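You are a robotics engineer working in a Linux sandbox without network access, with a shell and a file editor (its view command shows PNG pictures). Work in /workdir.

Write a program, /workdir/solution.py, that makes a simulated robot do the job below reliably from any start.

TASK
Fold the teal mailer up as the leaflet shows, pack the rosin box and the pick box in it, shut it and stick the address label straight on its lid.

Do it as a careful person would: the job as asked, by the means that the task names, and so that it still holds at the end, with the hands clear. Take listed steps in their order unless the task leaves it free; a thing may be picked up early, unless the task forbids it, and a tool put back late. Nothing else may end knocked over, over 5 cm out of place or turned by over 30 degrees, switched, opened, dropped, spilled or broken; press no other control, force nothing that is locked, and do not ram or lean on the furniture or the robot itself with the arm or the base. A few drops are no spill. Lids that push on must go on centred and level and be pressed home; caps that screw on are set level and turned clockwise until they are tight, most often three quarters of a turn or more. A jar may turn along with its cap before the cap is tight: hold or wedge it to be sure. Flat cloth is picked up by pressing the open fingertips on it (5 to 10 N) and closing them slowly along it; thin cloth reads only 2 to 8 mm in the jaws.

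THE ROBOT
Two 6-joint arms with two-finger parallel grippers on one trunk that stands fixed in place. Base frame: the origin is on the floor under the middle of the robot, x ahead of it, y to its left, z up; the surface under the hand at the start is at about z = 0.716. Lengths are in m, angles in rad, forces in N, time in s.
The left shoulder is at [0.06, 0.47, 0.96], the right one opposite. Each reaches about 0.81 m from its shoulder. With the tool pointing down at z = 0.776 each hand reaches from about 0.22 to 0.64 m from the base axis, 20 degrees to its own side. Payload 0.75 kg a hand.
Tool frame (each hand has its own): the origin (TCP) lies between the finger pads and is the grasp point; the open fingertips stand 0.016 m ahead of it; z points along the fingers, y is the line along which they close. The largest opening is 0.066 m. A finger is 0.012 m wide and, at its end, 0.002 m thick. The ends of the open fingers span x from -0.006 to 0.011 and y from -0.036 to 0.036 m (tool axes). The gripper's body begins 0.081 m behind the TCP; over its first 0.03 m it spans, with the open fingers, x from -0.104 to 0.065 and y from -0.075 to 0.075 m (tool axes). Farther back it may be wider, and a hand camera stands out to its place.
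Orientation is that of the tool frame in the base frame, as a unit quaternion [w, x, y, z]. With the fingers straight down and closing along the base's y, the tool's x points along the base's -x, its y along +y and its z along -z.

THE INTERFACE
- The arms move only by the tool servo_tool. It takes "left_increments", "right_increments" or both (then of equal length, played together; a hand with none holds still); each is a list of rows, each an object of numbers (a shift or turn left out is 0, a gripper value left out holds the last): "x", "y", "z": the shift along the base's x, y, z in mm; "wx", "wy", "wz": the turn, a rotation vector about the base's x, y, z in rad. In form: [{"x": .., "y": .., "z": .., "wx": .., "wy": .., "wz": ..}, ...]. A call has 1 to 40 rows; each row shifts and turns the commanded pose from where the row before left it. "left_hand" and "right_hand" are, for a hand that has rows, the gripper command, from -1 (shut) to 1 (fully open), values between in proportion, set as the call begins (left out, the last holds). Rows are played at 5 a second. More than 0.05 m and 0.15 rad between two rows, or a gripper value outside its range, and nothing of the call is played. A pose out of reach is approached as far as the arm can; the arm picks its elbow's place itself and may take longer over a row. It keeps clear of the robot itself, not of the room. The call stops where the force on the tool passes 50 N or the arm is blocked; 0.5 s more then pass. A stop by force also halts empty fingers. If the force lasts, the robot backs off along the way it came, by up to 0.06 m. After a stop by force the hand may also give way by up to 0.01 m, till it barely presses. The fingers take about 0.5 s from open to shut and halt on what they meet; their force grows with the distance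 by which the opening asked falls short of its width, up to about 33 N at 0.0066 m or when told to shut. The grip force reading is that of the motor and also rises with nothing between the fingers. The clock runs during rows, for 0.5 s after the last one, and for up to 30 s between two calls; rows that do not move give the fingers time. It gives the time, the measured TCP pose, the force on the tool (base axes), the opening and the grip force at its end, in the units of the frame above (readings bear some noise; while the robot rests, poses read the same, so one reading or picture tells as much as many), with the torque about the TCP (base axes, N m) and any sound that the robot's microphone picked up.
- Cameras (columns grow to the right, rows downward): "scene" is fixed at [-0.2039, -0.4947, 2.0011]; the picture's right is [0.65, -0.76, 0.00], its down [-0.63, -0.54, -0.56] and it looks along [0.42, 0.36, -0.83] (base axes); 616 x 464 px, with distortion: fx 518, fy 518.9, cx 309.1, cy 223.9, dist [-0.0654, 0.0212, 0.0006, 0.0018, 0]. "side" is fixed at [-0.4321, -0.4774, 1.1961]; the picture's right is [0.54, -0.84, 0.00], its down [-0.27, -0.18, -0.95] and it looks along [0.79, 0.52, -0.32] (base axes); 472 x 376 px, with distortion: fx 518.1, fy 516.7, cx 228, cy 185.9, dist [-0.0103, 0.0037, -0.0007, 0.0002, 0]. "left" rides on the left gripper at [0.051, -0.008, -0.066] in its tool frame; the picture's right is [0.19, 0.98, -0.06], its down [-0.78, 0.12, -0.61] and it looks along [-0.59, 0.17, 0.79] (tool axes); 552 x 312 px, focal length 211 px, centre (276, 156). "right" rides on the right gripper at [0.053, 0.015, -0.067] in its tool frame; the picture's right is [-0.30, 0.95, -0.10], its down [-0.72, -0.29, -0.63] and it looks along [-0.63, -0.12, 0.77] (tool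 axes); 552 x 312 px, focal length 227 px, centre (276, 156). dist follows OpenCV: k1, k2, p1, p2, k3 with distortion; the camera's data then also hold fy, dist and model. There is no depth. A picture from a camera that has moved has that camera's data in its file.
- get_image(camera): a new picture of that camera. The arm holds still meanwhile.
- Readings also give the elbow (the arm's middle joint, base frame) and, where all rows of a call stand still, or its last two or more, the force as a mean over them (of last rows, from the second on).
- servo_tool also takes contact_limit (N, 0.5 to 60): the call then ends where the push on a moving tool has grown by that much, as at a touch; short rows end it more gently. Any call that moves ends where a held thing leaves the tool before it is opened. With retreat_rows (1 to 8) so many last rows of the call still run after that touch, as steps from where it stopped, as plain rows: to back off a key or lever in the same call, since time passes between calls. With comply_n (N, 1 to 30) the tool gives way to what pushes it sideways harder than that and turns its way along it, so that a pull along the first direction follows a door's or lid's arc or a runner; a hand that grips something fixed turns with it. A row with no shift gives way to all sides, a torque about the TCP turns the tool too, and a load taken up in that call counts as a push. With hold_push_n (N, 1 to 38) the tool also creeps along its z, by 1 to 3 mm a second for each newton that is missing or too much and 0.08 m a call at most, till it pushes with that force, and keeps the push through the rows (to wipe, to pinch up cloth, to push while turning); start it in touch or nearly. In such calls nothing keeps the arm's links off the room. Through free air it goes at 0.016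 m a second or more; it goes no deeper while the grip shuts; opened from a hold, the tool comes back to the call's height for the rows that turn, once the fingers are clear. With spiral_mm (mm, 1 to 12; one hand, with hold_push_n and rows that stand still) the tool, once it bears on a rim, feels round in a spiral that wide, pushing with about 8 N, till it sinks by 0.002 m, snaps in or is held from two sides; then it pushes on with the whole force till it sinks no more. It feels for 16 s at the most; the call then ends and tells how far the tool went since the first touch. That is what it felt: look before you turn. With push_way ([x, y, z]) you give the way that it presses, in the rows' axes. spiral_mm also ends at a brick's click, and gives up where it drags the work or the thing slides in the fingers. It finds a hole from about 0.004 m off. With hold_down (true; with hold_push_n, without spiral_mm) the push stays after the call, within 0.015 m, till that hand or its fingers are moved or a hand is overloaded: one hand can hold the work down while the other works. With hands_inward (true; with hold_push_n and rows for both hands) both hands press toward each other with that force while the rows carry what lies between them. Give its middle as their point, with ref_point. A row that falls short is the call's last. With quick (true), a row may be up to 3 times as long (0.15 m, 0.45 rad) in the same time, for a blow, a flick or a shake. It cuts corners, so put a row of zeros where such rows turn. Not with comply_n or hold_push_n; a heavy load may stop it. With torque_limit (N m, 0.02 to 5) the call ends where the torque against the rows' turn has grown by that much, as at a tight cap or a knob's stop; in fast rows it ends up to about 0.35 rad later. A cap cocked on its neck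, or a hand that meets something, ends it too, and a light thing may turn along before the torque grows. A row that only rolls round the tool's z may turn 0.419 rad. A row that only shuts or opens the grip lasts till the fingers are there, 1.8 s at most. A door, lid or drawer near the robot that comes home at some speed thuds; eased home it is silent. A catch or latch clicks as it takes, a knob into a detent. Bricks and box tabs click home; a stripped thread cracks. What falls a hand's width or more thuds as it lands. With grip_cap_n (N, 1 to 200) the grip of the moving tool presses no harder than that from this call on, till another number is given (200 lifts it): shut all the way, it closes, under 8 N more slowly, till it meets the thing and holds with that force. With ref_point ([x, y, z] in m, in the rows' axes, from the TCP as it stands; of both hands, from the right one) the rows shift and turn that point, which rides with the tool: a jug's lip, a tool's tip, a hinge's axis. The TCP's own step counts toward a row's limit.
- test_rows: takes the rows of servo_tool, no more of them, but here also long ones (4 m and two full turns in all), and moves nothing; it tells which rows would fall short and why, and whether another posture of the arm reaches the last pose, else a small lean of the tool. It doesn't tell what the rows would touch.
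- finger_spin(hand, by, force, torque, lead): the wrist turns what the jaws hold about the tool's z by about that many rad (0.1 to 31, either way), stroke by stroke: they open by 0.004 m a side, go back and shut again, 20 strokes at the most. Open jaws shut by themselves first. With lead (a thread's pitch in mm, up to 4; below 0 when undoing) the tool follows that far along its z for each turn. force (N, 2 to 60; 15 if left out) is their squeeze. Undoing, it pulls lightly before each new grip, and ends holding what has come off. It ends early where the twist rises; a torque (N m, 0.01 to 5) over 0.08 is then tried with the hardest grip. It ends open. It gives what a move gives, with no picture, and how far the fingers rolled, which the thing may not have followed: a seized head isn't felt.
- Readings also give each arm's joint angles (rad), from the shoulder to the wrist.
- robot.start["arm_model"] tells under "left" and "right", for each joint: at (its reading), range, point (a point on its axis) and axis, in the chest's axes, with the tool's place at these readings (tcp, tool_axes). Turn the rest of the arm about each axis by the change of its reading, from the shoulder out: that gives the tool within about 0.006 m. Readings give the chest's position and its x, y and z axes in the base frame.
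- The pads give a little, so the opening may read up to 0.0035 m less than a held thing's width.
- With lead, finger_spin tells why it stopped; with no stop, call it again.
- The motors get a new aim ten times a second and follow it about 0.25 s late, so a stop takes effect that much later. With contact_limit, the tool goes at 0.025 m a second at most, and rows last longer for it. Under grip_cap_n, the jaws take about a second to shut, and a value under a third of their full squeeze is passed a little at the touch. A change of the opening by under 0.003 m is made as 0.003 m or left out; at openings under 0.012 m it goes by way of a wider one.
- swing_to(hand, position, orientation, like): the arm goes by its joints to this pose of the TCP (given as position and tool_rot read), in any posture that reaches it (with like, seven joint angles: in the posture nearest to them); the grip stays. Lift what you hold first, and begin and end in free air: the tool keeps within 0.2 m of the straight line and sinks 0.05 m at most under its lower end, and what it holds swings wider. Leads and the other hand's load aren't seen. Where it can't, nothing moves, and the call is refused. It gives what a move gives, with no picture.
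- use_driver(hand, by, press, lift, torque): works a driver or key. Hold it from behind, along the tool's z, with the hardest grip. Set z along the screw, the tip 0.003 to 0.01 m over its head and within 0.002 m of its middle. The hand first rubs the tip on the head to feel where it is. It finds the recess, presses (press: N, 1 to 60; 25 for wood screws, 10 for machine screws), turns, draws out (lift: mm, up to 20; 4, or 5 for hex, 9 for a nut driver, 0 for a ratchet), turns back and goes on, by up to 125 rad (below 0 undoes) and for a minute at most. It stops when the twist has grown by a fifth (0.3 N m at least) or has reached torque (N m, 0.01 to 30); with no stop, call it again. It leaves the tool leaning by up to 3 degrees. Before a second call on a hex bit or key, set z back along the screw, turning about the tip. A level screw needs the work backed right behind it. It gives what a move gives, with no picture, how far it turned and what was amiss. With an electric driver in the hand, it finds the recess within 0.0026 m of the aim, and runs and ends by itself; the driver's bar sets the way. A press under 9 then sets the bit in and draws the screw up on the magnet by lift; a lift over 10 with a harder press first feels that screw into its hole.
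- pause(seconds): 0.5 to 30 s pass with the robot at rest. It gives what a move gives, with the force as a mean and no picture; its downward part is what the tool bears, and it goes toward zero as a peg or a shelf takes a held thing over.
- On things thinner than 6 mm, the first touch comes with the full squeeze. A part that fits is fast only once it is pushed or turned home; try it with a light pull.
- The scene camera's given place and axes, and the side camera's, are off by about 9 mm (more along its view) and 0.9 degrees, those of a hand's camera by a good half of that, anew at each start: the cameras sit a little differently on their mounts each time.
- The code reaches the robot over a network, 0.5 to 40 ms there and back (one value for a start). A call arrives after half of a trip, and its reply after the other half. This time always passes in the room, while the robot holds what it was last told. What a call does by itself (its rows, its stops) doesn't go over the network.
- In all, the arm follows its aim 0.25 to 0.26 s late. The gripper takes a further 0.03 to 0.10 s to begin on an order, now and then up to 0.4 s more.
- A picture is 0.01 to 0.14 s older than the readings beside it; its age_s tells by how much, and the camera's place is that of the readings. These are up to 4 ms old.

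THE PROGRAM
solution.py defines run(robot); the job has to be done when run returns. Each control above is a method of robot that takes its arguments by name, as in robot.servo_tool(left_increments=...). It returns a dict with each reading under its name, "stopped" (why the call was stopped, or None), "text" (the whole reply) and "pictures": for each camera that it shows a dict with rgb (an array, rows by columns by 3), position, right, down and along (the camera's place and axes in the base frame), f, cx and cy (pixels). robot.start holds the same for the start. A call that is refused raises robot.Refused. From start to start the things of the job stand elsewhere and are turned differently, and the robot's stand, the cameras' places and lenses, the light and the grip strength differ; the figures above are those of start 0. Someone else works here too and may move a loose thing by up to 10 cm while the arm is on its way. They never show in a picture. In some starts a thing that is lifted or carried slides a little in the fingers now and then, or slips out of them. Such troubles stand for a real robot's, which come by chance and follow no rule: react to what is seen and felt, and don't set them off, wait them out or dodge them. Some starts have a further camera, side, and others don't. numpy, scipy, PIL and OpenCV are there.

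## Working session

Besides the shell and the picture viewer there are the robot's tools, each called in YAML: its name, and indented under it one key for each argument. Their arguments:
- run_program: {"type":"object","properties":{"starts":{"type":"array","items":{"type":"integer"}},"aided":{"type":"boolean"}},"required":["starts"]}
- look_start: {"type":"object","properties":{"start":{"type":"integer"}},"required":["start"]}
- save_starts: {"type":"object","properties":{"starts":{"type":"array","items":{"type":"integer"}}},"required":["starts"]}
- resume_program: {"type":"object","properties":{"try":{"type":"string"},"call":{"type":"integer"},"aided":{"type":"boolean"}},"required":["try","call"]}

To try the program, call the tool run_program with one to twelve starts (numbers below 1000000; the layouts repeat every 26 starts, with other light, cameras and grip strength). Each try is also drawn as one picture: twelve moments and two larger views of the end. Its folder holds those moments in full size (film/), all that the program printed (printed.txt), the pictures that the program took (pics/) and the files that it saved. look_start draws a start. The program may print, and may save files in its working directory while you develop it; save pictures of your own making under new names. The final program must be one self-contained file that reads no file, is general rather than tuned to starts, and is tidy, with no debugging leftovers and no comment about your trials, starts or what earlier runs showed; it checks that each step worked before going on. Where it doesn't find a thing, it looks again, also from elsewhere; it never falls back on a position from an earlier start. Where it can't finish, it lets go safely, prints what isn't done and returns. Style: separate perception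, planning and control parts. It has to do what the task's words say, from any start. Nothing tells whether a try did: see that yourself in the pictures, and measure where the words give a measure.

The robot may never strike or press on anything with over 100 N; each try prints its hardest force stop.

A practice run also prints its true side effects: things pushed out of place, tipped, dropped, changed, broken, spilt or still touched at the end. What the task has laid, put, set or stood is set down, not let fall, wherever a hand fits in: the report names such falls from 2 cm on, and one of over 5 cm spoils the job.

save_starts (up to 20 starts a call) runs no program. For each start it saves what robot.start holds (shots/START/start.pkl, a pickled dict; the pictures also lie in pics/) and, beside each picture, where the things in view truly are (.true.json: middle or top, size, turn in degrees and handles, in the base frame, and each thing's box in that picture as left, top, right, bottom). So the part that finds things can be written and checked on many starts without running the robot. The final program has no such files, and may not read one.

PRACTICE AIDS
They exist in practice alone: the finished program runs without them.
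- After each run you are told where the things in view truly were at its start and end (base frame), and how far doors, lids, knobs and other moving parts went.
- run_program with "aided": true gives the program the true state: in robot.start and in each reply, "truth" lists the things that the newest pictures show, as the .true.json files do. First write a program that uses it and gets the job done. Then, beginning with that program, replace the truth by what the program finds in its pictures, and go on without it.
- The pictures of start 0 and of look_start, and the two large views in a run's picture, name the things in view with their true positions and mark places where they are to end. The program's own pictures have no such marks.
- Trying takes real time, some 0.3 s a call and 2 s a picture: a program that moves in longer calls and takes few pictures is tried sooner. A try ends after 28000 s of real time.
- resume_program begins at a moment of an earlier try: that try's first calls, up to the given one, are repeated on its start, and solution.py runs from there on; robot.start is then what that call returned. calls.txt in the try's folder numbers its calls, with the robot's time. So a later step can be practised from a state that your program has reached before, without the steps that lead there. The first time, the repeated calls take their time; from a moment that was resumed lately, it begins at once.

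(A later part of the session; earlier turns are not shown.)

```bash
cd /workdir && sed -n 380,700p src/f_skills.py
```

```text
        self.wait(1)
        self.go(hand, *path[:2:-1], path[2], path[2].moved(x=50), opening=48)
        self.expect({"lid": 0}, 4)
        self.let_go(hand)

    def shut_lid(self, hand):
        """Bring the lid down with one fingertip on it and the other bending the tuck flap under."""
        def touching(lid, tuck):
            crease = np.array([54.0, 0]) + polar(63, self.angle("back")) + polar(104.7, 90 + lid)
            return (crease - polar(42, 90 + lid) + polar(1.5, lid),
                    crease + polar(37, 90 + lid + tuck) + polar(1.5, lid + tuck))

        def wedge(lid, tuck, opening):
            on_lid, on_tuck = touching(lid, tuck)
            lean = np.arctan2(*(on_lid - on_tuck)[::-1]) / DEG
            down, back = polar(np.interp(tuck, (55, 95), (1, 5)), lid) + polar(np.interp(lid, (0, 35), (0, 2.5)), lid - 90)
            return Place(0, *on_tuck, out=np.interp(lid, (0, 45), (28, 10)), fore=max(lean, -12), aside=-opening / 2,
                         press=down, forward=-back)

        def pressing(lid, fore, opening, press=4):
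            return Place(0, *touching(lid, 0)[0], out=10, fore=fore, aside=opening / 2, press=press)

        lid, tuck = self.angle("back") + self.angle("lid") - 90, self.angle("tuck")
        self.hold(OTHER[hand], HOLD_RIM)
        self.aim(hand)
        if lid < 63:
            low = max(40, lid)
            self.fly(hand, wedge(lid, tuck, 54).moved(x=120, y=-40, z=40), opening=54)
            self.settle(hand, wedge(lid, tuck, 54).moved(z=35), wedge(lid, tuck, 54).moved(z=8))
            self.go(hand, *[wedge(*angles, 54) for angles in np.linspace((lid, tuck), (low, 100), 8)], speed=0.04)
            self.go(hand, wedge(max(low, 48), 115, 46), opening=46)
            for angle in (55, 62, 69):
                self.go(hand, wedge(max(low, angle), 115, 46), speed=0.04)
            self.go(hand, pressing(71, 16, 54), opening=54)
        else:
            self.fly(hand, pressing(lid, -2, 54, 0).moved(z=40), opening=54)
        self.go(hand, pressing(75, -2, 60), opening=60)
        self.go(hand, *[pressing(angle, -2, 60) for angle in (80, 85, 90)], pressing(90, -2, 60, 16), speed=0.04)
        self.wait(5)
        self.go(hand, pressing(90, -2, 60, 0), pressing(85, -2, 60, 0), speed=0.02)
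        self.go(hand, pressing(90, -2, 60, 0).moved(z=70))
        self.let_go(hand, HOLD_RIM)
        self.expect({"tuck": 88, "left wing": 92, "right wing": 92}, 2)


class Handling(Folding):
    """Moves whole things: the mailer, the boxes and the label."""

    def __init__(self, world, arms):
        super().__init__(world, arms)
        self.carried = {}   # for a hand that holds a box: where it took it, and the box's width in mm
        self.by_edge = False   # whether the blank is to be pushed by its edges, because fingertips slip on it

    def perform(self, step, hand):
        getattr(self, step.skill)(hand, *filter(None, (step.box, step.grip)))

    def drag_tracks(self, hand, ahead, by_edge):
        """The tracks and openings with which a hand can take the mailer along; a track ends with where it lands and where it bears.

        The hand presses on flat card. By the edge, or if its side is up, it pushes astride the corner that trails.
        """
        if self.stands(hand):
            corners = ([Place(95, -5, z, out=out, twist=33, aside=30, inward=2) for z, out in ((22, 45), (34, 33))] if ahead > 0 else
                       [Place(82, 31, z, out=out, swing=-25, inward=2) for z, out in ((44, 64), (54, 58))])
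            return [([corner.moved(x=70, y=-10 * ahead, z=60), corner.moved(x=10, y=-10 * ahead), corner, corner], 60) for corner in corners]
        corners, entry = [Place(208, -34 * ahead, -1.5, twist=twist * ahead, press=2, inward=1) for twist in (45, -135) if by_edge], {"x": 210}
        if self.angle(hand + " outer") + self.angle(hand + " inner") > 15:
            corners, spots = [], [(80, -20, -90)]
        elif self.angle("back") < 10:
            entry, spots = {}, [(x, y, twist) for x, y in ((135, 0), (135, 35), (190, 0), (190, 35), (112, 85), (100, 165))
                                for twist in (90, 130, -90)]
        else:
            spots = [(145, -18, -90), *[(195, -25, twist) for twist in (-90, 90, 130, -130)], (205, 5, 90), (205, 5, 130)]
            spots += [(165, 30, twist) for twist in (90, 130) if self.angle("back") < 50]
        spots = [Place(x, y, 1.5, twist=twist, fore=fore, press=6) for fore in (0, 15) for x, y, twist in spots]
        return ([([*[corner.moved(x=9, y=-9 * ahead, z=z) for z in (100, 14, 0)], corner], 50) for corner in corners] +
                [([spot.but(z=130, **entry), spot.but(z=85), spot.but(z=12), spot, spot], 0) for spot in spots])

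    def drag(self, goal):
        """Slide the mailer over the table with both hands. If it does not follow well, the next slide is done the other way."""
        stations, tracks, paths, pushes = way_between(self.world.mailer, goal), {}, {}, {}
        by_edge, self.by_edge = self.by_edge, False
        for hand in HANDS:
            shift = (stations[0].inverse() * goal)(SIDE[hand] * (0 if self.stands(hand) else 50 * MM) * EX)
            options = self.drag_tracks(hand, 1 if shift[1] > -3 * MM else -1, by_edge)
            (*tracks[hand], spot), opening = roomiest(self.room, hand, options, stations, DRAG_ROOM)
            upright = [station * spot.pose(hand) for station in stations]
            way, lean = unit(upright[-1].p - upright[0].p), 5 * DEG if spot.values["z"] > 0 else 0
            paths[hand] = [pose.nudged(np.r_[0, 0, 0, cross(EZ, way) * lean]) for pose in self.poses(hand, tracks[hand][-1:] * 2) + upright]
            pull = 0.3 + 0.5 * spot.values["press"]
            bearing = [(spot.wrench(hand) @ station.R.T).ravel() for station in stations]
            pushes[hand] = [np.zeros(6), bearing[0], *(bearing + np.r_[pull * way, 0, 0, 0])]
            self.fly(hand, *tracks[hand][:-1], opening=opening)
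        self.arms.move(paths, speed=0.06, push=pushes)
        self.world.assume_mailer(goal, 6 * MM, 0.04)
        self.arms.move({hand: paths[hand][-1:] + self.poses(hand, track[::-1]) for hand, track in tracks.items()})
        self.park()
        self.survey(*HANDS)
        self.by_edge = by_edge != (apart(self.world.mailer, goal) > max(0.55 * apart(stations[0], goal), 15 * MM))

    def take_box(self, hand, name):
        """Grip a box and lift it a little."""
        things, width = self.bench.things, BOXES[name][0] / MM
        self.check(name in things, f"the {name} is not in sight")
        self.give_way(OTHER[hand], things[name])
        for height in (120, 45, 28):
            things[name] = plan_box_grip(self.room, name, things[name], [hand])[2]
            self.at(things[name]).fly(hand, BOX_GRIP.moved(z=height), opening=66)
            self.check(self.bench.trace_box(name, self.arms.look(hand)), f"the {name} is not where it was")
        near = self.at(things[name])
        near.settle(hand, BOX_GRIP.moved(z=23), within=2.5, opening=width + 18)
        near.go(hand, BOX_GRIP, speed=0.06)
        held = self.grip(hand, 0, grip_cap_n=12)
        self.check(abs(held - width) < 8, f"the fingers missed the {name}")
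        self.carried[hand] = near.frame, held
        near.go(hand, BOX_GRIP.moved(z=BOX_LIFT), carrying=True)

    def put_box(self, hand, frame):
        """Set the held box down in the frame and draw the hand up."""
        near, width = self.at(frame), self.carried[hand][1]
        self.check(abs(self.grip(hand, 0) - width) < 5, "a box slipped from the fingers")
        near.go(hand, BOX_GRIP.moved(z=8), BOX_GRIP.but(press=3), speed=0.06, carrying=True)
        self.grip(hand, width + 9, grip_cap_n=200)
        del self.carried[hand]
        near.go(hand, BOX_GRIP.moved(z=75))

    def move_box(self, hand, goal):
        """Carry the held box low over the table and set it down."""
        start = self.world.tip(hand) * BOX_GRIP.moved(z=BOX_LIFT).pose(hand).inverse()
        self.arms.move({hand: [frame * BOX_GRIP.moved(z=BOX_LIFT).pose(hand) for frame in way_between(start, goal)]}, carrying=True)
        self.put_box(hand, goal)
        self.at(goal).go(hand, BOX_GRIP.moved(z=120))

    def pack(self, hand, name):
        self.take_box(hand, name)
        self.fly(hand, BOX_GRIP.moved(x=215, z=BOX_LIFT + 5), carrying=True)
        self.aim(OTHER[hand])
        self.go(hand, BOX_GRIP.moved(x=150, y=-5, z=78), carrying=True)
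        seat = self.world.mailer * BOX_SEATS[name]
        self.at(seat).settle(hand, BOX_GRIP.moved(z=76), within=2, carrying=True)
        self.put_box(hand, seat)
        self.grip(hand, 66)
        self.see_packed(hand, name, seat)
        self.go(hand, BOX_GRIP.moved(x=170, y=-20, z=110))
        self.fly(hand, PARKED)

    def see_packed(self, hand, name, seat):
        self.bench.things[name] = seat
        self.check(self.bench.trace_box(name, self.arms.look(hand)) and self.bench.packed(name), f"the {name} is not in the mailer")

    def see_feeder(self, hand):
        self.check("feeder" in self.bench.things, "the label is not in sight")
        self.give_way(OTHER[hand], self.bench.things["feeder"])
        for _ in range(2):
            label, views = self.bench.things["feeder"] * LABEL_ON_FEEDER, []
            for place in plan_label_views(self.room, hand, label):
                with suppress(Trouble):
                    self.at(label).fly(hand, place, opening=66)
                views.append(self.arms.look(hand))
            if self.bench.trace_label(views):
                return self.bench.things["feeder"]
        raise Trouble("the label is not where it was")

    def nudge_feeder(self, hand):
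        """Push the feeder a little away from the robot, with the fingers astride the near corner beside the label.

        The push comes from a finger's upright pad: its sloping back would wedge the feeder onto the table.
        """
        touch, feeder = Place(50, -77, 62, fore=-11, twist=32, aside=-33), self.bench.things["feeder"]
        arc = plan_nudge(self.room, hand, feeder)
        self.at(feeder).fly(hand, touch.moved(z=60), opening=66)
        self.at(feeder).settle(hand, touch.moved(z=22))
        self.arms.move({hand: [frame * touch.pose(hand) for frame in arc]}, speed=0.04)
        self.bench.things["feeder"] = arc[-1]
        self.at(arc[-1]).go(hand, touch.moved(y=-10), touch.moved(y=-10, z=60))

    def find_label(self, hand):
        for _ in range(3):
            if plan_label_grip(self.room, self.see_feeder(hand))[0]:
                break
            self.nudge_feeder(hand)
        self.fly(hand, PARKED)

    def take_label(self, hand, grip):
        """Take the label's overhanging corner from the side and peel the label off its feeder."""
        near, (over, beside, _) = self.at(self.see_feeder(hand) * LABEL_ON_FEEDER), label_approach(grip)
        near.fly(hand, over, opening=20)
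        near.settle(hand, beside)
        near.settle(hand, grip, within=2)
        self.grip(hand, 0)
        near.go(hand, *[grip.moved(y=y, z=z) for y, z in ((2, 15), (8, 35), (20, 60), (20, 90))], speed=0.04)

    def see_label(self, hand):
        """Where this hand's camera sees the label on the lid."""
        view = self.arms.look(hand)
        self.world.loosen_mailer(2 * MM, 0.015)
        self.world.see_mailer(view)
        seat = self.world.mailer * LABEL_SEAT
        self.check(self.bench.shows_label(view, seat), "the label is not on the lid")
        pose, _, plain = trace_rectangle([view], seat, LABEL, 0.08)
        return pose if plain > 0.3 else seat

    def line_up_label(self, hand, grip):
        """Bring the held label down straight on the lid while the other hand watches. Gives the frame of the grip."""
        helper = OTHER[hand]
        self.at(self.world.mailer * LABEL_SEAT).fly(hand, grip.moved(x=75, y=7, z=75))
        self.fly(helper, PARKED)
        self.expect({"back": 90, "lid": 91, "tuck": 89, "left wing": 92, "right wing": 92}, 0.5)
        self.survey(helper)
        frame = self.world.mailer * LABEL_SEAT
        self.at(frame).fly(helper, LABEL_WATCH, opening=66)
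        self.at(frame).fly(hand, grip.moved(x=-5, y=7, z=70), grip.moved(x=-5, y=7, z=45))
        self.at(frame).go(hand, grip.moved(x=-2, y=3, z=25), grip.moved(z=10), grip, speed=0.03)
        for _ in range(2):
            seen = self.see_label(helper)
            seat = self.world.mailer * LABEL_SEAT
            error = seen.twist_to(seat)
            if np.linalg.norm(error[:2]) < 5 * MM and abs(error[5]) < 2 * DEG:
                break
            with suppress(Trouble):
                better = seat * seen.inverse() * frame
                self.at(better).go(hand, grip.moved(z=8), grip, speed=0.03)
                frame = better
        return frame

    def lay_label(self, hand, grip):
        """The label would stick to a finger that lets go of it in the air, so the other hand tacks it down first."""
        self.take_label(hand, grip)
        grip, helper = grip.but(z=3.5, out=64), OTHER[hand]
        try:
            frame = self.line_up_label(hand, grip)
        except Trouble:
            frame = self.line_up_label(hand, grip)
        seat = self.world.mailer * LABEL_SEAT
        tack, loose = Place(15, 7, 0, out=25), grip.but(aside=-3)
        self.at(seat).go(helper, tack.moved(z=12), opening=40, free=True)
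        self.at(seat).go(helper, tack, tack.but(press=10), speed=0.03)
        self.at(frame).go(hand, loose, opening=6)
        self.at(frame).go(hand, loose.moved(x=25, y=-10), speed=0.02)
        self.at(frame).go(hand, loose.moved(x=80, y=-20, z=50))
        self.fly(hand, PARKED, opening=66)
        self.at(seat).go(helper, tack, tack.moved(z=20))
        self.fly(helper, PARKED, opening=66)

    def press_label(self, hand):
        """Dab all over the label with both fingertips, working away from where it already sticks."""
        self.at(self.world.mailer * LABEL_SEAT).fly(hand, LABEL_WATCH, opening=66)
        label = self.at(self.see_label(hand))
        dabs = [Place(x, y, 0, out=10) for line, x in enumerate(np.linspace(24, -24, 5))
                for y in np.linspace(17, -17, 5) * (-1) ** line]
        label.go(hand, *[dab.but(z=z, press=0 if z else 7) for dab in dabs for z in (5, 4, 0, 0, 5, 5)], opening=42)
        label.go(hand, LABEL_WATCH, opening=66)
        askew = wrap(self.see_label(hand).yaw - self.world.mailer.yaw)
        self.fly(hand, PARKED)
        self.check(abs(askew) < 5 * DEG, "the label sits askew")


class Rehearsal(Handling):
    """Goes through a step without the robot, to learn how much room it takes."""

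    def __init__(self, world):
        super().__init__(copy.deepcopy(world), None)
        self.tracks = {hand: [(PARKED.pose(hand), FULL_OPENING)] for hand in HANDS}

    def sweep(self, step, hand):
        card = card_points(self.world.creases)
        self.perform(step, hand)
        self.expect(step.creases)
        return Sweep(self.tracks, card)

    def drag_sweeps(self, hand):
        return [Sweep.of(hand, track[-1:], opening) for track, opening in self.drag_tracks(hand, 1, False)]

    def go(self, hand, *places, opening=None, **_):
        track, to_mailer = self.tracks[hand], self.world.mailer.inverse()
        track += [(to_mailer * pose, track[-1][1] if opening is None else opening * MM) for pose in self.poses(hand, places)]

    fly = settle = go

    def point(self, hand, place):
        return [place.values[axis] for axis in "xyz"]

    def grip(self, hand, opening, **_):
        return 60

    def force(self, hand):
        return HOLD_FORCE

    def clicks(self):
        return 0

    def take_box(self, hand, name):
        self.carried[hand] = None, 60

    def see_label(self, hand):
        return self.world.mailer * LABEL_SEAT

    def skip(self, *_, **__):
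        pass

    wait = survey = check = see_packed = find_label = take_label = skip


def rehearse(world, steps):
    """For each of the steps in turn: its sweep for each hand that may do it; and each hand's sweeps in sliding the mailer before it."""
    sweeps, drags = [], []
    for step in steps:
        tries = {hand: Rehearsal(world) for hand in step.hands}
        drags.append([tries[step.hands[0]].drag_sweeps(hand) for hand in HANDS])
        sweeps.append({hand: tries[hand].sweep(step, hand) for hand in step.hands})
        world = tries[step.hands[0]].world
    return sweeps, drags
```

```bash
cd /workdir && cat src/d_control.py && cat src/b_models.py
```

```text
# ======================================================================================
# Control
# ======================================================================================

class Trouble(Exception):
    """A step cannot be done or did not work."""


def row(twist):
    return dict(zip(("x", "y", "z", "wx", "wy", "wz"), np.r_[twist[:3] / MM, twist[3:]].tolist()))


class Servo:
    """Learns how far one soft arm rests from its command, so that commands can lead by that much.

    Its unknowns: the error of the command as booked here (6), and each joint's friction (6) and sag (6).
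    """

    STIFFNESS = np.array([100, 265, 227, 78, 37, 10.0])

    def __init__(self, arm, q):
        self.arm = arm
        self.state = np.r_[np.zeros(6), 3, 19, 10, 5, 5, 6, 0, 3.7, 1.5, 16, 3, 0] * 1e-3
        self.cov = np.diag(np.square(np.r_[np.zeros(6), 2, 6, 4, 2, 2, 2, 0.1, 0.7, 1.5, 8, 8, 20] * 1e-3))
        self.way = np.zeros(6)
        self.rebook(q)

    def rebook(self, q):
        """Guess the robot's own command anew, after it has set it by itself."""
        self.command = self.arm.forward(q + self.lead(q, 0))
        self.state[:6] = 0
        self.cov[:6] = 0
        self.cov[:, :6] = 0
        self.cov[:6, :6] = np.diag([0.012] * 3 + [0.04] * 3) ** 2

    @staticmethod
    def loaded(weight):
        """The friction of the two big joints grows with the weight that they bear."""
        return np.r_[1, 0.4 + 0.6 * abs(weight[1]) / 7, 0.6 + 0.4 * abs(weight[2]) / 3, 1, 1, 1]

    def lead(self, q, way):
        weight = self.arm.gravity(q)
        return self.state[6:12] * self.loaded(weight) * way - self.state[12:] * weight

    def bearable(self, q, push):
        """The share of a push that, with the joints' friction on top, stays under the robot's force stop."""
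        friction = np.linalg.pinv(self.arm.jacobian(q).T, 1e-2) @ (self.STIFFNESS * (self.lead(q, self.way) - self.lead(q, 0)))
        return next((share for share in (1, 0.9, 0.8, 0.7) if np.linalg.norm((share * push + friction)[:3]) < 43), 0.6)

    def learn(self, q, settled):
        """Update from where the arm came to rest in free air; settled marks joints that kept one way."""
        aim = self.arm.inverse(self.command, q)
        if aim is None:
            return
        weight = self.arm.gravity(q)
        to_joints = np.linalg.pinv(self.arm.jacobian(aim), 1e-3)
        slopes = np.c_[-to_joints[:, :3], -to_joints[:, 3:] @ self.command.R,
                       np.diag(self.way * self.loaded(weight)), -np.diag(weight)]
        noise = np.where(settled, [0.002, 0.003, 0.004, 0.005, 0.005, 0.005], self.state[6:12] + 0.005)
        surprise = aim - q - slopes @ self.state
        self.cov += np.diag(np.square(np.r_[[0.1] * 3, [0.2] * 3, [0.15] * 6, 0, 0.03, 0.08, 0.5, 0.5, 1] * 1e-3))
        expected = slopes @ self.cov @ slopes.T
        noise = noise ** 2 * np.maximum(1, surprise ** 2 / (np.diag(expected) + noise ** 2) / 3)
        gain = self.cov @ slopes.T @ np.linalg.inv(expected + np.diag(noise))
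        self.state += gain @ surprise
        self.cov -= gain @ slopes @ self.cov
        self.command = self.command.nudged(np.r_[self.state[:3], self.command.R @ self.state[3:6]])
        self.state[:6] = 0


class Arms:
    """Moves the fingertips along paths given in the world's frame."""

    def __init__(self, robot, world):
        self.robot, self.world = robot, world
        self.reading = robot.start
        self.servos = {hand: Servo(world.arms[hand], world.joints[hand]) for hand in HANDS}
        self.push = {hand: np.zeros(6) for hand in HANDS}
        self.heard = ""

    def look(self, camera):
        view = View(camera, self.robot.get_image(camera=camera)["pictures"][camera])
        self.world.place(view)
        return view

    def _call(self, **arguments):
        self.reading = self.robot.servo_tool(**arguments)
        self.world.follow(self.reading)
        self.heard += self.reading["text"]
        return not self.reading["stopped"] and "out of reach" not in self.reading["text"]

    def force(self, hand):
        return np.linalg.norm(self.reading[hand + "_contact_force"])

    def _take_over(self, moving, overloaded):
        """After a stop both commands are the measured poses: book that, and restore an idle hand's."""
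        wanted = {hand: servo.command for hand, servo in self.servos.items()}
        for hand in HANDS if self.reading["stopped"] else moving:
            self.servos[hand].rebook(self.world.joints[hand])
        for hand, servo in self.servos.items():
            if hand not in moving and self.reading["stopped"]:
                owed = servo.command.twist_to(wanted[hand]) * (0.7 if hand == overloaded else 1)
                servo.command = servo.command.nudged(owed)
                if not self._call(**{hand + "_increments": [row(owed / 4)] * 4}):
                    self._take_over(HANDS, None)

    def joint_path(self, hand, tips, seed=None):
        """True joint angles for each fingertip pose, or None if one is out of reach."""
        arm, to_base, from_tip = self.world.arms[hand], self.world.base(hand).inverse(), TIP.inverse()
        path = [self.world.true_joints(hand) if seed is None else seed]
        for tip in tips:
            path.append(arm.inverse(to_base * tip * from_tip, path[-1]))
            if path[-1] is None:
                return None
        return np.array(path) if arm.slack(np.array(path[1:])) > -0.02 else None

    def swing(self, hand, goal):
        """Poses along the straight line to the goal, turned as the joints would turn them."""
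        arm, base, start = self.world.arms[hand], self.world.base(hand), self.world.tip(hand)
        first = self.world.true_joints(hand)
        last = arm.posture(base.inverse() * goal * TIP.inverse(), first)
        if last is None:
            raise Trouble(f"the {hand} hand cannot reach where it has to go")
        return [Pose(start.p + share * (goal.p - start.p), base.R @ arm.forward(first + share * (last - first)).R)
                for share in (0.25, 0.5, 0.75, 1)]

    def _rows(self, hand, tips, pushes):
        """Rows that lead the soft joints so that the fingertips follow the poses and give the pushes."""
        world, servo, arm = self.world, self.servos[hand], self.world.arms[hand]
        path = self.joint_path(hand, tips)
        if path is None:
            raise Trouble(f"the {hand} hand cannot reach where it has to go")
        rows, travel = [], world.travel[hand]
        for before, true, push in zip(path, path[1:], pushes):
            to_joints = (arm.jacobian(true, (arm.forward(true) * TIP).p) / servo.STIFFNESS).T
            load, more_load = to_joints @ push, to_joints @ (push - self.push[hand])
            servo.way = np.clip(servo.way + (true - before + more_load) / 0.0015, -1, 1)
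            travel = np.clip(travel + (true - before) / 0.0015, -1, 1)
            q = true - world.joint_error(hand, true, travel)
            aim = q + servo.lead(q, servo.way) + load * servo.bearable(q, push)
            command = arm.forward(np.clip(aim, *(arm.limits + [0.01, -0.01]).T))
            step = servo.command.twist_to(command)
            step /= max(1, np.linalg.norm(step[:3]) / 0.049, np.linalg.norm(step[3:]) / 0.148)
            servo.command, self.push[hand] = servo.command.nudged(step), push
            rows.append(row(step))
        last = np.diff(path[-6:], axis=0)
        return rows, np.all(last * servo.way > -1e-4, axis=0) & (np.abs(last.sum(axis=0)) > 0.006)

    def move(self, paths, speed=0.12, push=None, grip=None, free=False, carrying=False, **options):
        """Take each hand through its list of fingertip poses, the lists in step with each other.

        push: the force and torque that a hand is to exert (one for the path, or one for each pose);
        grip: its opening; free: nothing is touched, so the servo may learn from the move;
        carrying: it matters if something slips from the fingers.
        """
        paths = {hand: [path] if isinstance(path, Pose) else list(path) for hand, path in paths.items()}
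        count = max(map(len, paths.values()))
        corners, forces = {}, {}
        for hand, path in paths.items():
            corners[hand] = [self.world.tip(hand)] + path + path[-1:] * (count - len(path))
            wanted = np.broadcast_to((push or {}).get(hand, np.zeros(6)), (count, 6))
            forces[hand] = np.vstack([self.push[hand], wanted])
        tips, pushes = {hand: [] for hand in paths}, {hand: [] for hand in paths}
        for i in range(count):
            twists = {hand: corners[hand][i].twist_to(corners[hand][i + 1]) for hand in paths}
            steps = int(max(max(np.linalg.norm(t[:3]) / (0.2 * speed), np.linalg.norm(t[3:]) / 0.11)
                            for t in twists.values())) + 1
            shares = list(np.arange(1, steps + 1) / steps)
            if i == count - 1:
                shares[-1:] = [1 - 0.4 / steps, 1 - 0.1 / steps, 1]
            for hand in paths:
                tips[hand] += [corners[hand][i].nudged(twists[hand] * s) for s in shares]
                pushes[hand] += [forces[hand][i] * (1 - s) + forces[hand][i + 1] * s for s in shares]
        options.update({hand + "_hand": float(np.clip(2 * width / FULL_OPENING - 1, -1, 1))
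                        for hand, width in (grip or {}).items()})
        done, total = 0, len(next(iter(tips.values())))
        if any(self.joint_path(hand, tips[hand]) is None for hand in paths):
            raise Trouble("a hand cannot reach where it has to go")
        while done < total:
            plans = {hand: self._rows(hand, tips[hand][done:done + 40], pushes[hand][done:done + 40]) for hand in paths}
            if self._call(**{hand + "_increments": rows for hand, (rows, _) in plans.items()}, **options):
                done += 40
                continue
            stop = re.search(r"stopped in row (\d+) \((\w+) hand\)", self.reading["text"])
            harmless = stop and (stop[2] not in paths or "held thing left" in self.reading["text"] and not carrying)
            self._take_over(paths, stop and stop[2])
            if not harmless:
                raise Trouble("a move was cut short")
            done, free = done + int(stop[1]), False
        if free:
            for hand, (_, settled) in plans.items():
                self.servos[hand].learn(self.world.joints[hand], settled)

    def reach(self, paths, within=1.5 * MM, **options):
        """A move through free air, corrected until the fingertips are where they should be."""
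        self.move(paths, free=True, **options)
        goals = {hand: path[-1] for hand, path in paths.items()}
        for _ in range(3):
            off = {hand: [goal] for hand, goal in goals.items()
                   if np.linalg.norm(goal.p - self.world.tip(hand).p) > within}
            if off:
                self.move(off, speed=0.06, free=True)

    def grip(self, hand, width, **options):
        self._call(**{hand + "_increments": [{"x": 0.0}] * 3,
                      hand + "_hand": float(np.clip(2 * width / FULL_OPENING - 1, -1, 1))}, **options)
        return self.world.opening[hand]


# ======================================================================================
# Models: the arm, the fingers and the mailer's die cut
# ======================================================================================

TIP = Pose([2.8 * MM, 0, 16 * MM])      # middle of the fingertips in the tool frame
FULL_OPENING = 66 * MM


def read_tool(reading, hand):
    w, *v = reading[hand + "_tool_rot"]
    return Pose(reading[hand + "_position"], rotation(2 * np.arctan2(np.linalg.norm(v), w) * unit(v)))


class Kinematics:
    """One arm's nominal kinematics, from the model that the robot gives."""

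    def __init__(self, start, hand):
        model = start["arm_model"][hand]
        chest = Pose(start["chest position"], np.array(start["chest axes"]).T)
        self.hand = hand
        self.used = [i for i, axis in enumerate(model["axis"]) if any(axis)]
        self.rest = np.array(model["at"])[self.used]
        self.limits = np.array(model["range"])[self.used]
        self.points = chest(np.array(model["point"])[self.used])
        self.axes = unit(np.array(model["axis"])[self.used] @ chest.R.T)
        u, _, vt = np.linalg.svd(np.array(model["tool_axes"]).T)
        self.tool = chest * Pose(model["tcp"], u @ vt)

    def chain(self, q):
        """The tool's pose, and a point on and the direction of each joint's axis."""
        R, shift = np.eye(3), np.zeros(3)
        points, axes = np.empty((6, 3)), np.empty((6, 3))
        for i in range(6):
            points[i], axes[i] = R @ self.points[i] + shift, R @ self.axes[i]
            R = R @ rotation(self.axes[i] * (q[i] - self.rest[i]))
            shift = points[i] - R @ self.points[i]
        return Pose(shift, R) * self.tool, points, axes

    def forward(self, q):
        return self.chain(q)[0]

    def jacobian(self, q, at=None):
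        tool, points, axes = self.chain(q)
        return np.vstack([cross(axes, (tool.p if at is None else at) - points).T, axes.T])

    def inverse(self, pose, seed):
        """Joint angles near the seed that give the pose, or None."""
        q = np.array(seed, float)
        for _ in range(40):
            tool, points, axes = self.chain(q)
            error = tool.twist_to(pose)
            if np.abs(error).max() < 2e-5:
                return q
            J = np.vstack([cross(axes, tool.p - points).T, axes.T])
            step = np.linalg.solve(J.T @ J + 1e-6 * np.eye(6), J.T @ error)
            q += step * min(1, 0.4 / np.abs(step).max())
            q[2] = max(q[2], 0.23)
        return None

    def posture(self, pose, seed):
        """Joint angles for a pose that may be far from the seed, with the wrist bent its usual way."""
        start = self.forward(seed)
        q = self.inverse(start.nudged(start.twist_to(pose) / 2), seed)
        q = self.inverse(pose, seed if q is None else q)
        if q is None:
            return None
        return wrap(q if q[4] > 0 else q * [1, 1, 1, 1, -1, 1] + [0, 0, 0, np.pi, 0, np.pi])

    def slack(self, q):
        """How far the joints are from the nearest limit."""
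        return min(np.min(q - self.limits[:, 0]), np.min(self.limits[:, 1] - q))

    def ease(self, positions, turns):
        """For many tool poses at once: how far the joints stay from their limits and from straight."""
        shoulder, elbow, wrist = self.points[[1, 2, 4]]
        upper, fore = np.linalg.norm(elbow - shoulder), np.linalg.norm(wrist - elbow)
        span = positions + turns @ self.tool.inverse()(wrist) - shoulder
        bend = np.arccos(np.clip((np.sum(span ** 2, axis=-1) - upper ** 2 - fore ** 2) / (2 * upper * fore), -1, 1))
        slope = angle_between(span, EZ) - np.arctan2(fore * np.sin(bend), upper + fore * np.cos(bend))
        outward = unit(span * [1, 1, 0])
        forearm = outward * np.sin(slope + bend)[..., None] + EZ * np.cos(slope + bend)[..., None]
        hinge, flexion = cross(forearm, turns[..., 2]), angle_between(forearm, turns[..., 2])
        most = self.limits[:, 1]
        return np.min([bend - 0.25, 2 * (most[1] - self.rest[1] + angle_between(elbow - shoulder, EZ) - slope),
                       most[3] - angle_between(hinge, cross(EZ, outward)), most[4] - flexion, flexion - 0.12,
                       most[5] - angle_between(hinge, turns[..., 1])], axis=0)

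    def read(self, reading):
        """Joint angles, sharpened by the more finely given tool position."""
        q = np.array(reading[self.hand + "_joint angles"])[self.used]
        J = self.jacobian(q)[:3]
        error = reading[self.hand + "_position"] - self.forward(q).p
        return q + J.T @ np.linalg.solve(J @ J.T + 0.01 * np.eye(3), error)

    def gravity(self, q):
        """Rough torque of the arm's own weight on each joint."""
        tool, points, axes = self.chain(q)
        forearm = points[4] - points[2]
        lumps = ((0.80, points[1] + 0.7 * (points[2] - points[1]), 2),
                 (0.32, points[2] + 0.35 * forearm, 3), (0.41, points[2] + 0.83 * forearm, 4),
                 (0.12, tool([0, 0, -0.155]), 5), (0.60, tool([-0.02, 0, -0.095]), 6))
        torque = np.zeros(6)
        for mass, at, joints in lumps:
            lever = at - points[:joints]
            torque[:joints] += 9.81 * mass * (lever[:, 0] * axes[:joints, 1] - lever[:, 1] * axes[:joints, 0])
        return torque


def finger_outline(opening):
    """Points, tangents and outward directions of the fingers' edges, in the tool frame."""
    rows = []
    for side in (1, -1):
        y = opening / 2 - 0.18 * MM
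        for back in np.arange(3, 36, 2) * MM:
            z = 16 * MM - back
            rows.append(([-2.17 * MM - 0.343 * back, side * (y + 0.089 * back), z],
                         [-0.343, side * 0.089, -1], [-1, 0, 0]))
            rows.append(([7.8 * MM + 0.202 * back, side * (y + 0.88 * MM + 0.429 * back), z],
                         [0.202, side * 0.429, -1], [1, side, 0.3]))
        rows += [([x, side * y, 16 * MM], [1, 0, 0], [0, 0, 1]) for x in np.linspace(0, 5.8, 6) * MM]
    return tuple(np.array(column, float) for column in zip(*rows))


def hand_hull(opening):
    """Points on the outside of a hand, in the fingertips' frame."""
    half = opening / 2 / MM
    points = [(x, half + y, -back) for back, y, xs in ((0, 1, (-5, 5)), (20, 10, (-12, 9)), (40, 19, (-19, 13)), (60, 27, (-26, 18)))
              for x in xs]
    points += [(x, y, z) for x in (-20, 20) for y in (15, 45, 75) for z in (-88, -112)]
    points += [(63, 22, z) for z in (-84, -103)]
    points += [(x, 25, z) for x in (-60, -90, -117) for z in (-109, -150)]
    points += [(x, 25, z) for x in (-25, 25) for z in (-150, -180, -210, -240)]
    return np.vstack([points, np.multiply(points, [1, -1, 1])]) * MM


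# The mailer's frame: origin in the middle of its floor, in the card's middle plane;
# x to its right, y toward the lid, z up. The die cut is given in millimetres.
CARD = 3 * MM


class Panel:
    def __init__(self, parent, pivot, axis, outline):
        outline = np.array(outline, float)
        if cv2.contourArea(outline.astype(np.float32), oriented=True) < 0:
            outline = outline[::-1]
        self.parent = parent
        self.pivot = np.r_[pivot, 0] * MM
        self.axis = np.asarray(axis, float)
        self.outline = np.c_[outline, np.zeros(len(outline))] * MM


def die_cut():
    def both_sides(half):
        return half + [(-x, y) for x, y in half[::-1]]

    panels = {
        "floor": Panel(None, (0, 0), EX, both_sides([(93.2, -54), (93.2, 54)])),
        "front": Panel("floor", (0, -54), -EX, both_sides([(90, -116.3), (90, -54)])),
        "back": Panel("floor", (0, 54), EX, both_sides([(90, 54), (90, 117)])),
        "lid": Panel("back", (0, 117), EX, both_sides([(82, 117), (82, 221.7)])),
        "tuck": Panel("lid", (0, 221.7), EX,
                      both_sides([(77.6, 221.7), (77, 256), (74.5, 266), (68, 274), (58, 277.3)])),
    }
    ear = [(90, 57), (134, 57), (138, 61), (138, 98.5), (113.5, 113), (90, 114.5)]
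    for side, sign in (("left", -1), ("right", 1)):
        for name, parent, outline in (
                ("front ear", "front", [(x, -y) for x, y in ear]),
                ("back ear", "back", ear),
                ("outer", "floor", [(93.2, -55.3), (156.2, -55.3), (156.2, 55.3), (93.2, 55.3)]),
                ("top", side + " outer", [(156.2, -51.5), (163.2, -51.2), (163.2, 51.2), (156.2, 51.5)]),
                ("inner", side + " top", [(163.2, -51.2), (222, -48.3), (222, 48.3), (163.2, 51.2)]),
                ("wing", "lid", [(82, 119), (93, 121), (105, 128), (115, 137), (134.3, 163),
                                 (134.3, 196), (82, 213)])):
            panels[f"{side} {name}"] = Panel(parent, (sign * outline[0][0], 0), -sign * EY,
                                             [(sign * x, y) for x, y in outline])
    return panels


PANELS = die_cut()
CREASES = [name for name in PANELS if name != "floor"]


# The other things: footprint and height in metres. The boxes' sizes vary by about a tenth.
BOXES = {"rosin box": (0.040, 0.040, 0.022), "pick box": (0.046, 0.076, 0.021)}
BOX_BAND = 0.38  # the share of a box's length that the white band across its middle takes up
LABEL = (0.060, 0.085)
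FEEDER = (0.120, 0.118, 0.075)
LABEL_ON_FEEDER = Pose([0, -0.040, FEEDER[2]])
STAND = (0.420, 0.193, 0.265)
STAND_SLANT = 28 * DEG
DECK = (0.352, 1.3, 0.830)  # the block that bears the arms, around the base frame's origin


def rectangle(size, grown=0.0):
    return np.array([[1, 1, 0], [-1, 1, 0], [-1, -1, 0], [1, -1, 0]]) * (np.r_[size[:2], 0] / 2 + grown)


def panel_poses(floor, angles):
    """Where each panel's flat coordinates go for these crease angles."""
    poses = {"floor": floor}
    for name in CREASES:
        panel = PANELS[name]
        poses[name] = poses[panel.parent] * Pose.about(panel.pivot, panel.axis, angles.get(name, 0.0))
    return poses
```

```bash
cd /workdir && cat dev/common.py dev/sum.sh dev/l.sh dev/b.sh dev/x.sh; ls runs | tail -15
```

```text
def sync(w,spread=1): w.assume_creases({n:SPY.T['teal mailer '+t]['now'] for n,t in TN.items() if 'teal mailer '+t in SPY.T},spread)
def now(n): return SPY.T['teal mailer '+TN[n]]['now']
def pp(p): return f"{iv(p.p[:2]*1e3)}/{p.yaw/DEG:.0f}" if p else '-'
def traced(cls,name,show=None):
    f=getattr(cls,name)
    def g(self,*a,**k):
        if not isinstance(self,Rehearsal): SPY.p('#',SPY.n,name,*[pp(x) if isinstance(x,Pose) else x for x in (*a,*k.values()) if isinstance(x,(str,Pose))]); autock(self.arms)
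        return f(self,*a,**k)
    g.__name__=name; setattr(cls,name,g)
def steps(j,last=99):
    while j.agenda() and j.done<last: j.do_next_step()
def begin(robot,quick=True):
    global plan_stations
    for n in 'raise_back_wall raise_front_wall fold_back_wall fold_front_wall fold_ears fold_side pinch square_front lock_side fold_tuck fold_wing shut_lid'.split(): traced(Folding,n)
    for n in 'drag take_box put_box pack lay_label press_label find_label nudge_feeder'.split(): traced(Handling,n)
    for n in 'look_around recover'.split(): traced(Job,n)
    ps,note,init=plan_stations,Bench.note,Trouble.__init__
    def plan_stations(*a):
        r=ps(*a)
        if r[0][0]: SPY.p('  plan',*[h[0].upper()+(pp(s) if s else '') for s,h in r])
        return r
    def _note(self,name,found,least):
        t=SPY.T.get({'feeder':'address label'}.get(name,name)); p=found[1]*LABEL_ON_FEEDER if name=='feeder' else found[1]
        if least!=.35 or found[0]>.28 and t and np.linalg.norm((p.p-t['centre'])[:2])>.015: SPY.p('  note',name,f'{found[0]:.2f}',pp(p),*([f"err {iv((p.p-t['centre'])*1e3)}/{wrap(p.yaw/DEG-t['yaw'],90):.0f}"] if t else []))
        return note(self,name,found,least)
    survey=Hands.survey
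    def _survey(self,*h,**k):
        r=survey(self,*h,**k)
        if 'teal mailer' in SPY.T:
            bad={n:now(n) for n,t in TN.items() if 'teal mailer '+t in SPY.T and abs(now(n)-self.angle(n))>(25 if n[-3:] in('ear','top','ner') else 8)}
            if bad: SPY.p('  WRONG',*[f'{SHORT[n]} {self.angle(n):.0f} is {v:.0f}' for n,v in bad.items()])
        else: SPY.p('  est',pp(self.world.mailer),*[f'{SHORT[n]}={self.angle(n):.0f}' for n in TN if abs(self.angle(n))>3])
        return r
    def _init(self,*a):
        init(self,*a); SPY.p('TROUBLE',SPY.n,*a,'<',*[f.name for f in traceback.extract_stack()[::-1] if f.name not in 'g _init check move _move go fly settle reach'.split()][:2])
    Bench.note,Hands.survey,Trouble.__init__=_note,_survey,_init
    j=restore() if 'STATE' in globals() else Job(robot)
    SPY.job=j; SPY.world=j.world; return j
def ft(j,h):
    w=j.world; t=w.mailer.inverse()*w.tip(h); o=w.opening[h]/2; SPY.p('   tips',(t([[0,-o,0],[0,o,0]])*1e3).round(1).tolist(),'ff',j.arms.reading[h+'_finger_force'])
#!/bin/bash
# sum.sh [run number] : troubles and end state of each try of a batch
cd /workdir; R=${1:-$(ls runs | tail -1 | cut -c1-3)}
for d in runs/${R}_*; do echo "== $d $(grep -c '^# [0-9]* \(drag\|carry\)' $d/log.txt) slides; last $(grep '^#' $d/log.txt | tail -1)"; grep -E "TROUBLE|EXC|passed its limit|blocked|out of reach" $d/log.txt | grep -v "swing tour\|inspect recover" | sed 's/|.*stopped in/ stopped in/; s/(the readings.*//' | cut -c1-140 | head -${HEAD:-8}; done
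#!/bin/bash
# l.sh dir first last : log lines of these calls
D=$1; [ -d "$D" ] || D=/workdir/runs/$1
awk -v a=$2 -v b=$3 '{ if ($1 ~ /^[0-9]+$/) n=$1; else if ($1=="#") n=$2; if (n>=a && n<=b) print }' $D/log.txt | grep -v "pause \[''\]\|pause \[\]" | sed 's/(the readings are from.*//; s/head pan, tilt: \[[^]]*\]//' | cut -c1-${CUT:-170}
#!/bin/bash
# b.sh "python statements using j" [run dir, call] : build solution.py for the robot
cd /workdir; (cat src/*.py dev/devlib.py dev/common.py; echo "def main(robot):"; echo "    j=begin(robot); $1") > solution.py
if [ -n "$3" ]; then python3 -c "
import pickle;c=pickle.load(open('$2/ck.pkl','rb'))
assert $3 in c,sorted(c)
print('\nSTATE=%r'%c[$3])" >> solution.py; elif [ -n "$2" ]; then echo "STATE='$(tail -1 $2)'" >> solution.py; fi; python3 -m py_compile solution.py
#!/bin/bash
# x.sh run call : experiment X(j) of /tmp/x.py from a checkpoint
cd /workdir; dev/b.sh "X(j)" runs/$1 $2; cat /tmp/x.py >> solution.py
099_start54
100_start101
100_start52
100_start54
100_start62
101_start101
101_start32
101_start54
101_start55
101_start56
101_start57
101_start61
101_start66
101_start72
101_start97
```

```bash
cd /workdir && grep -n -E "STEP|step|drag|Trying|Stopped|plan" runs/101_start32/printed.txt | cut -c1-220 | head -70
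```

```text
1:Trying again to raise the back wall: the pick box is not where it was.
2:Trying again to raise the front wall: a move was cut short.
3:Trying again to fold the left ears in: a move was cut short.
4:Trying again to fold the left ears in: a move was cut short.
5:Trying again to fold the left ears in: a move was cut short.
6:Trying again to fold the left ears in: a move was cut short.
```

```bash
cd /workdir && grep -E "^#|plan|TROUBLE|note" runs/101_start32/log.txt | cut -c1-220 | head -70; tail -3 runs/101_start32/printed.txt | cut -c1-300
```

```text
TROUBLE 5 the left hand cannot reach where it has to go < swing tour
TROUBLE 7 the left hand cannot reach where it has to go < swing tour
# 39 look_around
  note stand 1.35 802,-552/-90
  note wall 1.54 546,408/-90
  note feeder 0.86 275,-480/-60 err 2,-1,0/-1
  note pick box 0.64 394,92/10 err -4,-3,-10/3
  note rosin box 0.69 230,132/110 err -1,-1,-11/1
# 55 take_box left pick box
  note pick box 0.92 398,92/7 err 0,-3,-10/0
  note pick box 0.44 367,15/6 err -20,-161,-10/0
TROUBLE 59 the pick box is not where it was < take_box clear_boxes
# 59 recover
# 67 look_around
  note feeder 0.81 275,-480/-60 err 2,-1,0/-1
  note pick box 0.57 386,188/10 err 1,-4,-10/4
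  note rosin box 0.69 234,128/110 err 3,-5,-11/1
# 85 take_box left pick box
  note pick box 0.94 386,189/6 err 1,-3,-10/0
  note pick box 0.93 386,189/6 err 1,-3,-10/0
  note pick box 0.95 386,189/6 err 1,-3,-10/0
# 96 put_box left 382,344/6
# 101 take_box left rosin box
  note rosin box 0.95 233,134/109 err 2,1,-11/0
  note rosin box 0.95 233,133/109 err 2,0,-11/0
  note rosin box 0.99 234,133/108 err 3,0,-11/-1
# 112 put_box left 254,296/108
# 119 raise_back_wall left
# 123 pinch left fore
# 135 pinch left fore
# 147 pinch left fore
# 159 pinch left fore
  plan R325,-60/-66 L310,-120/-74 L385,-40/-82 L R355,0/-90 L R L L L R L L R R L
# 189 drag 309,-97/-83
# 199 drag 325,-60/-66
# 209 raise_front_wall right
# 209 pinch right fore
TROUBLE 231 a move was cut short < raise_front_wall perform
# 231 recover
TROUBLE 232 a move was cut short < back_off recover
# 239 look_around
  note feeder 0.83 275,-480/-60 err 2,-1,0/-1
  note pick box 0.46 378,344/10 err -2,-6,-10/4
  note rosin box 0.69 254,292/100 err 4,-5,-11/-8
TROUBLE 261 the front crease is at 8 degrees < inspect recover
# 261 take_box left rosin box
  note rosin box 0.95 254,295/108 err 4,-2,-11/0
  note rosin box 0.97 254,295/108 err 4,-2,-11/0
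  note rosin box 0.97 254,295/107 err 4,-2,-11/-1
# 272 put_box left 254,408/107
# 279 raise_front_wall right
# 279 pinch right fore
# 291 pinch right fore
# 303 pinch right fore
# 315 pinch right fore
  plan L310,-20/-82 R355,0/-90 L R L R L L L R L L R R L
# 347 drag 289,-39/-77
# 357 drag 310,-20/-82
# 367 fold_back_wall left
  plan R355,0/-90 L R L R L L L R L L R R L
# 386 drag 355,0/-90
  plan R355,0/-90 L R L R L L L R L L R R L
# 396 drag 355,0/-90
# 406 fold_front_wall right
# 429 fold_ears left
TROUBLE 444 a move was cut short < fold_ears perform
# 444 recover
TROUBLE 445 a move was cut short < back_off recover
# 452 look_around
  note feeder 0.83 275,-480/-60 err 2,-1,0/-1
Trying again to fold the left ears in: a move was cut short.
Trying again to fold the left ears in: a move was cut short.
Trying again to fold the left ears in: a move was cut short.
```

```bash
cd /workdir && CUT=260 dev/l.sh 101_start32 225 233; CUT=260 dev/l.sh 101_start32 436 452
```

```text
225 L -3,15,5 e-3,0,0 F12,-2,20 | back=39
   tight left j5 0.12 slack 0.38
   tight left j5 0.12 slack 0.38
226 L -4,15,4 e-4,0,-1 F13,-2,27 | back=40 M321,-64,719/-70
227 R 55,-88,62 |
  see 621/876 623/874 err 1,-1/-0.5
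231 R 55,-88,12 e0,0,7 | right hand out of reach, approached as far as the arm can: row 4 (row 4: the arm would meet the robot's body; short by 0.004 m and
TROUBLE 231 a move was cut short < raise_front_wall perform
# 231 recover
232 R 54,-87,12 e-11,7,-84 | right hand out of reach, approached as far as the arm can: row 1 (row 1: the arm would meet the robot's body; short by 0.006 m and
TROUBLE 232 a move was cut short < back_off recover
233 R 214,-100,254 e-1,-1,-6 | back=39
   tight left j5 0.11 slack 0.39
   tight left j5 0.11 slack 0.39
437 L -99,105,16 w0.0 |
438 L -130,55,11 | LBE=15 M358,-1,719/-90
439 L -126,57,17 e-2,1,-2 w47.9 | LBE=38 RO=1 M358,-1,721/-90/tilt1
440 L -68,58,36 | back=72 LBE=130 M358,-1,719/-90
441 L -67,51,38 w8.0 | back=92 lid=1 LBE=168 M358,-1,720/-90/tilt1
443 L -145,42,110 w48.3 | LBE=96 M358,-1,719/-90
444 L -130,-106,68 e-30,0,52 w0.0 | left hand out of reach, approached as far as the arm can: row 7 (row 7: the arm would meet the robot's body; short by 0.029 m and 
TROUBLE 444 a move was cut short < fold_ears perform
# 444 recover
445 L -130,-106,68 e58,0,-58 w22.0 | left hand out of reach, approached as far as the arm can: row 1 (row 1: the arm would meet the robot's body; short by 0.004 m and 
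TROUBLE 445 a move was cut short < back_off recover
446 L -301,-61,257 e0,-1,-3 w66.1 | back=85
447 R 198,-1,70 w65.7 |
448 R 298,-58,260 |
  see 861/1165 1012/1202 1074/1269 err 1,-1/-0.3 LFE+119
  WRONG LFE 94 is -26
# 452 look_around
```

```bash
cd /workdir && grep -H "note wall\|note stand" runs/*_start6/log.txt runs/*_start32/log.txt | cut -c1-120; echo; for d in runs/097_* runs/101_*; do echo $d $(grep -h "note wall\|note stand" $d/log.txt); done; grep -n "def find_wall" -A32 src/c_perception.py
```

```text
runs/058_start6/log.txt:  note stand 1.50 530,396/-90
runs/058_start6/log.txt:  note wall 1.27 782,300/-96
runs/059_start6/log.txt:  note stand 1.50 530,396/-90
runs/059_start6/log.txt:  note wall 1.27 782,300/-96
runs/063_start6/log.txt:  note stand 1.49 530,396/-90
runs/063_start6/log.txt:  note wall 1.27 782,300/-96
runs/097_start32/log.txt:  note stand 1.35 802,-552/-90
runs/097_start32/log.txt:  note wall 1.55 546,408/-90
runs/101_start32/log.txt:  note stand 1.35 802,-552/-90
runs/101_start32/log.txt:  note wall 1.54 546,408/-90

runs/097_start101 note stand 1.40 750,348/-98 note wall 1.96 754,-252/-105
runs/097_start32 note stand 1.35 802,-552/-90 note wall 1.55 546,408/-90
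runs/097_start33 note stand 1.40 538,456/-88 note wall 1.45 710,356/-75
runs/097_start39 note stand 1.36 558,556/-76 note wall 1.91 786,192/-75
runs/097_start52 note stand 1.33 766,352/-102 note wall 1.94 782,-228/-105
runs/097_start53 note stand 1.35 698,436/-100 note wall 1.02 822,300/-93
runs/097_start54 note stand 1.46 654,288/-116 note wall 1.97 746,-388/-99
runs/097_start60 note stand 1.35 574,472/-82 note wall 1.59 706,368/-81
runs/097_start62 note stand 1.43 558,496/-94 note wall 1.99 746,24/-90
runs/097_start76 note stand 1.41 630,396/-94 note wall 1.93 786,-384/-93
runs/101_start101 note stand 1.40 750,348/-98 note wall 1.95 754,-252/-105
runs/101_start32 note stand 1.35 802,-552/-90 note wall 1.54 546,408/-90
runs/101_start54 note stand 1.46 654,288/-116 note wall 1.96 746,-388/-99
runs/101_start55 note stand 1.23 762,320/-106 note wall 1.39 846,92/-99
runs/101_start56 note stand 1.24 534,492/-76 note wall 1.53 694,396/-72
runs/101_start57 note stand 1.43 662,376/-90 note wall 2.00 790,-348/-99
runs/101_start61 note stand 1.38 574,492/-78 note wall 1.73 818,-136/-87
runs/101_start66 note stand 1.38 750,384/-104 note wall 1.68 762,-328/-99
runs/101_start72 note stand 1.44 586,428/-98 note wall 1.95 726,-72/-96
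runs/101_start97 note stand 1.32 758,512/-104 note wall 1.54 842,16/-99
542:    def find_wall(self):
543-        bare = np.where(self.chart.points[..., 0] < 0.55, 1, self.bare)
544-        if "stand" in self.things:
545-            bare[np.all(np.abs(self.things["stand"].inverse()(self.chart.points)) < np.array(STAND) / 2 + 0.02, axis=2)] = 1
546-        strip = rectangle((0.7, 0.08))
547-        return self.note("wall", self.chart.match([(-bare, [(strip + 0.04 * EY, 1), (strip - 0.04 * EY, -1)])],
548-                                                  np.arange(-120, -59, 3) * DEG), 1.3)
549-
550-    def find_feeder(self, views):
551-        """A white patch on a block; of the best matches, that on which a hand camera sees the label's edges."""
552-        white, found = self.share(views, FEEDER[2], self.is_white), []
553-        for _ in range(3):
554-            score, pose = self.chart.match([(-self.bare, [(rectangle(FEEDER, 0.025), -1), (rectangle(FEEDER), 1)]),
555-                                            (white, [(rectangle(FEEDER, 0.04), -0.15), (LABEL_ON_FEEDER(rectangle(LABEL)), 1)])],
556-                                           np.arange(-180, 180, 4) * DEG)
557-            label = pose * LABEL_ON_FEEDER
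558-            plain = max(trace_rectangle([view], label, LABEL, 0.08)[2] for view in views if view.camera in HANDS)
559-            found.append(((score + plain) / 2, pose))
560-            white *= np.linalg.norm((self.chart.points - label.p)[..., :2], axis=2) > 0.08
561-        return self.note("feeder", max(found, key=lambda each: each[0]), 0.45)
562-
563-    def match_box(self, name, views):
564-        """A box shows coloured ends with a white band between them, and table or card around it."""
565-        size = BOXES[name]
566-        top, band = rectangle(size), rectangle(size) * [1, BOX_BAND, 1]
567-        ring, rim = rectangle(size, 0.03), (rectangle(size, 0.006), 0)
568-        colour, white, bare = (self.share(views, size[2], test)
569-                               for test in (self.is_red if name == "rosin box" else self.is_yellow, self.is_white, self.is_bare))
570-        return self.chart.match([(colour, [(ring, -0.2), rim, (top, 1), (band, 0)]), (white, [(ring, -0.2), rim, (band, 1)]),
571-                                 (bare, [(ring, 1), rim])], np.arange(0, 180, 10) * DEG)
572-
573-    def find_box(self, name, views):
574-        groups = [views] + [[view] for view in views if view.camera in HANDS]
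```

```bash
cd /workdir && ls runs/101_start32 runs/101_start32/film | head -40; ls runs/101_start32/pics | head -20
```

```text
runs/101_start32:
calls.txt
ck.pkl
film
film.png
log.txt
pics
pics.pkl
printed.txt
solution.py

runs/101_start32/film:
00_0s.png
01_79s.png
02_187s.png
03_380s.png
04_532s.png
05_672s.png
06_817s.png
07_933s.png
08_1030s.png
09_1111s.png
10_1177s.png
11_1229s.png
000_left.json
000_left.png
000_right.json
000_right.png
000_scene.json
000_scene.png
000_side.json
000_side.png
002_scene.json
002_scene.png
003_side.json
003_side.png
004_left.json
004_left.png
005_right.json
005_right.png
007_left.json
007_left.png
010_left.json
010_left.png
```

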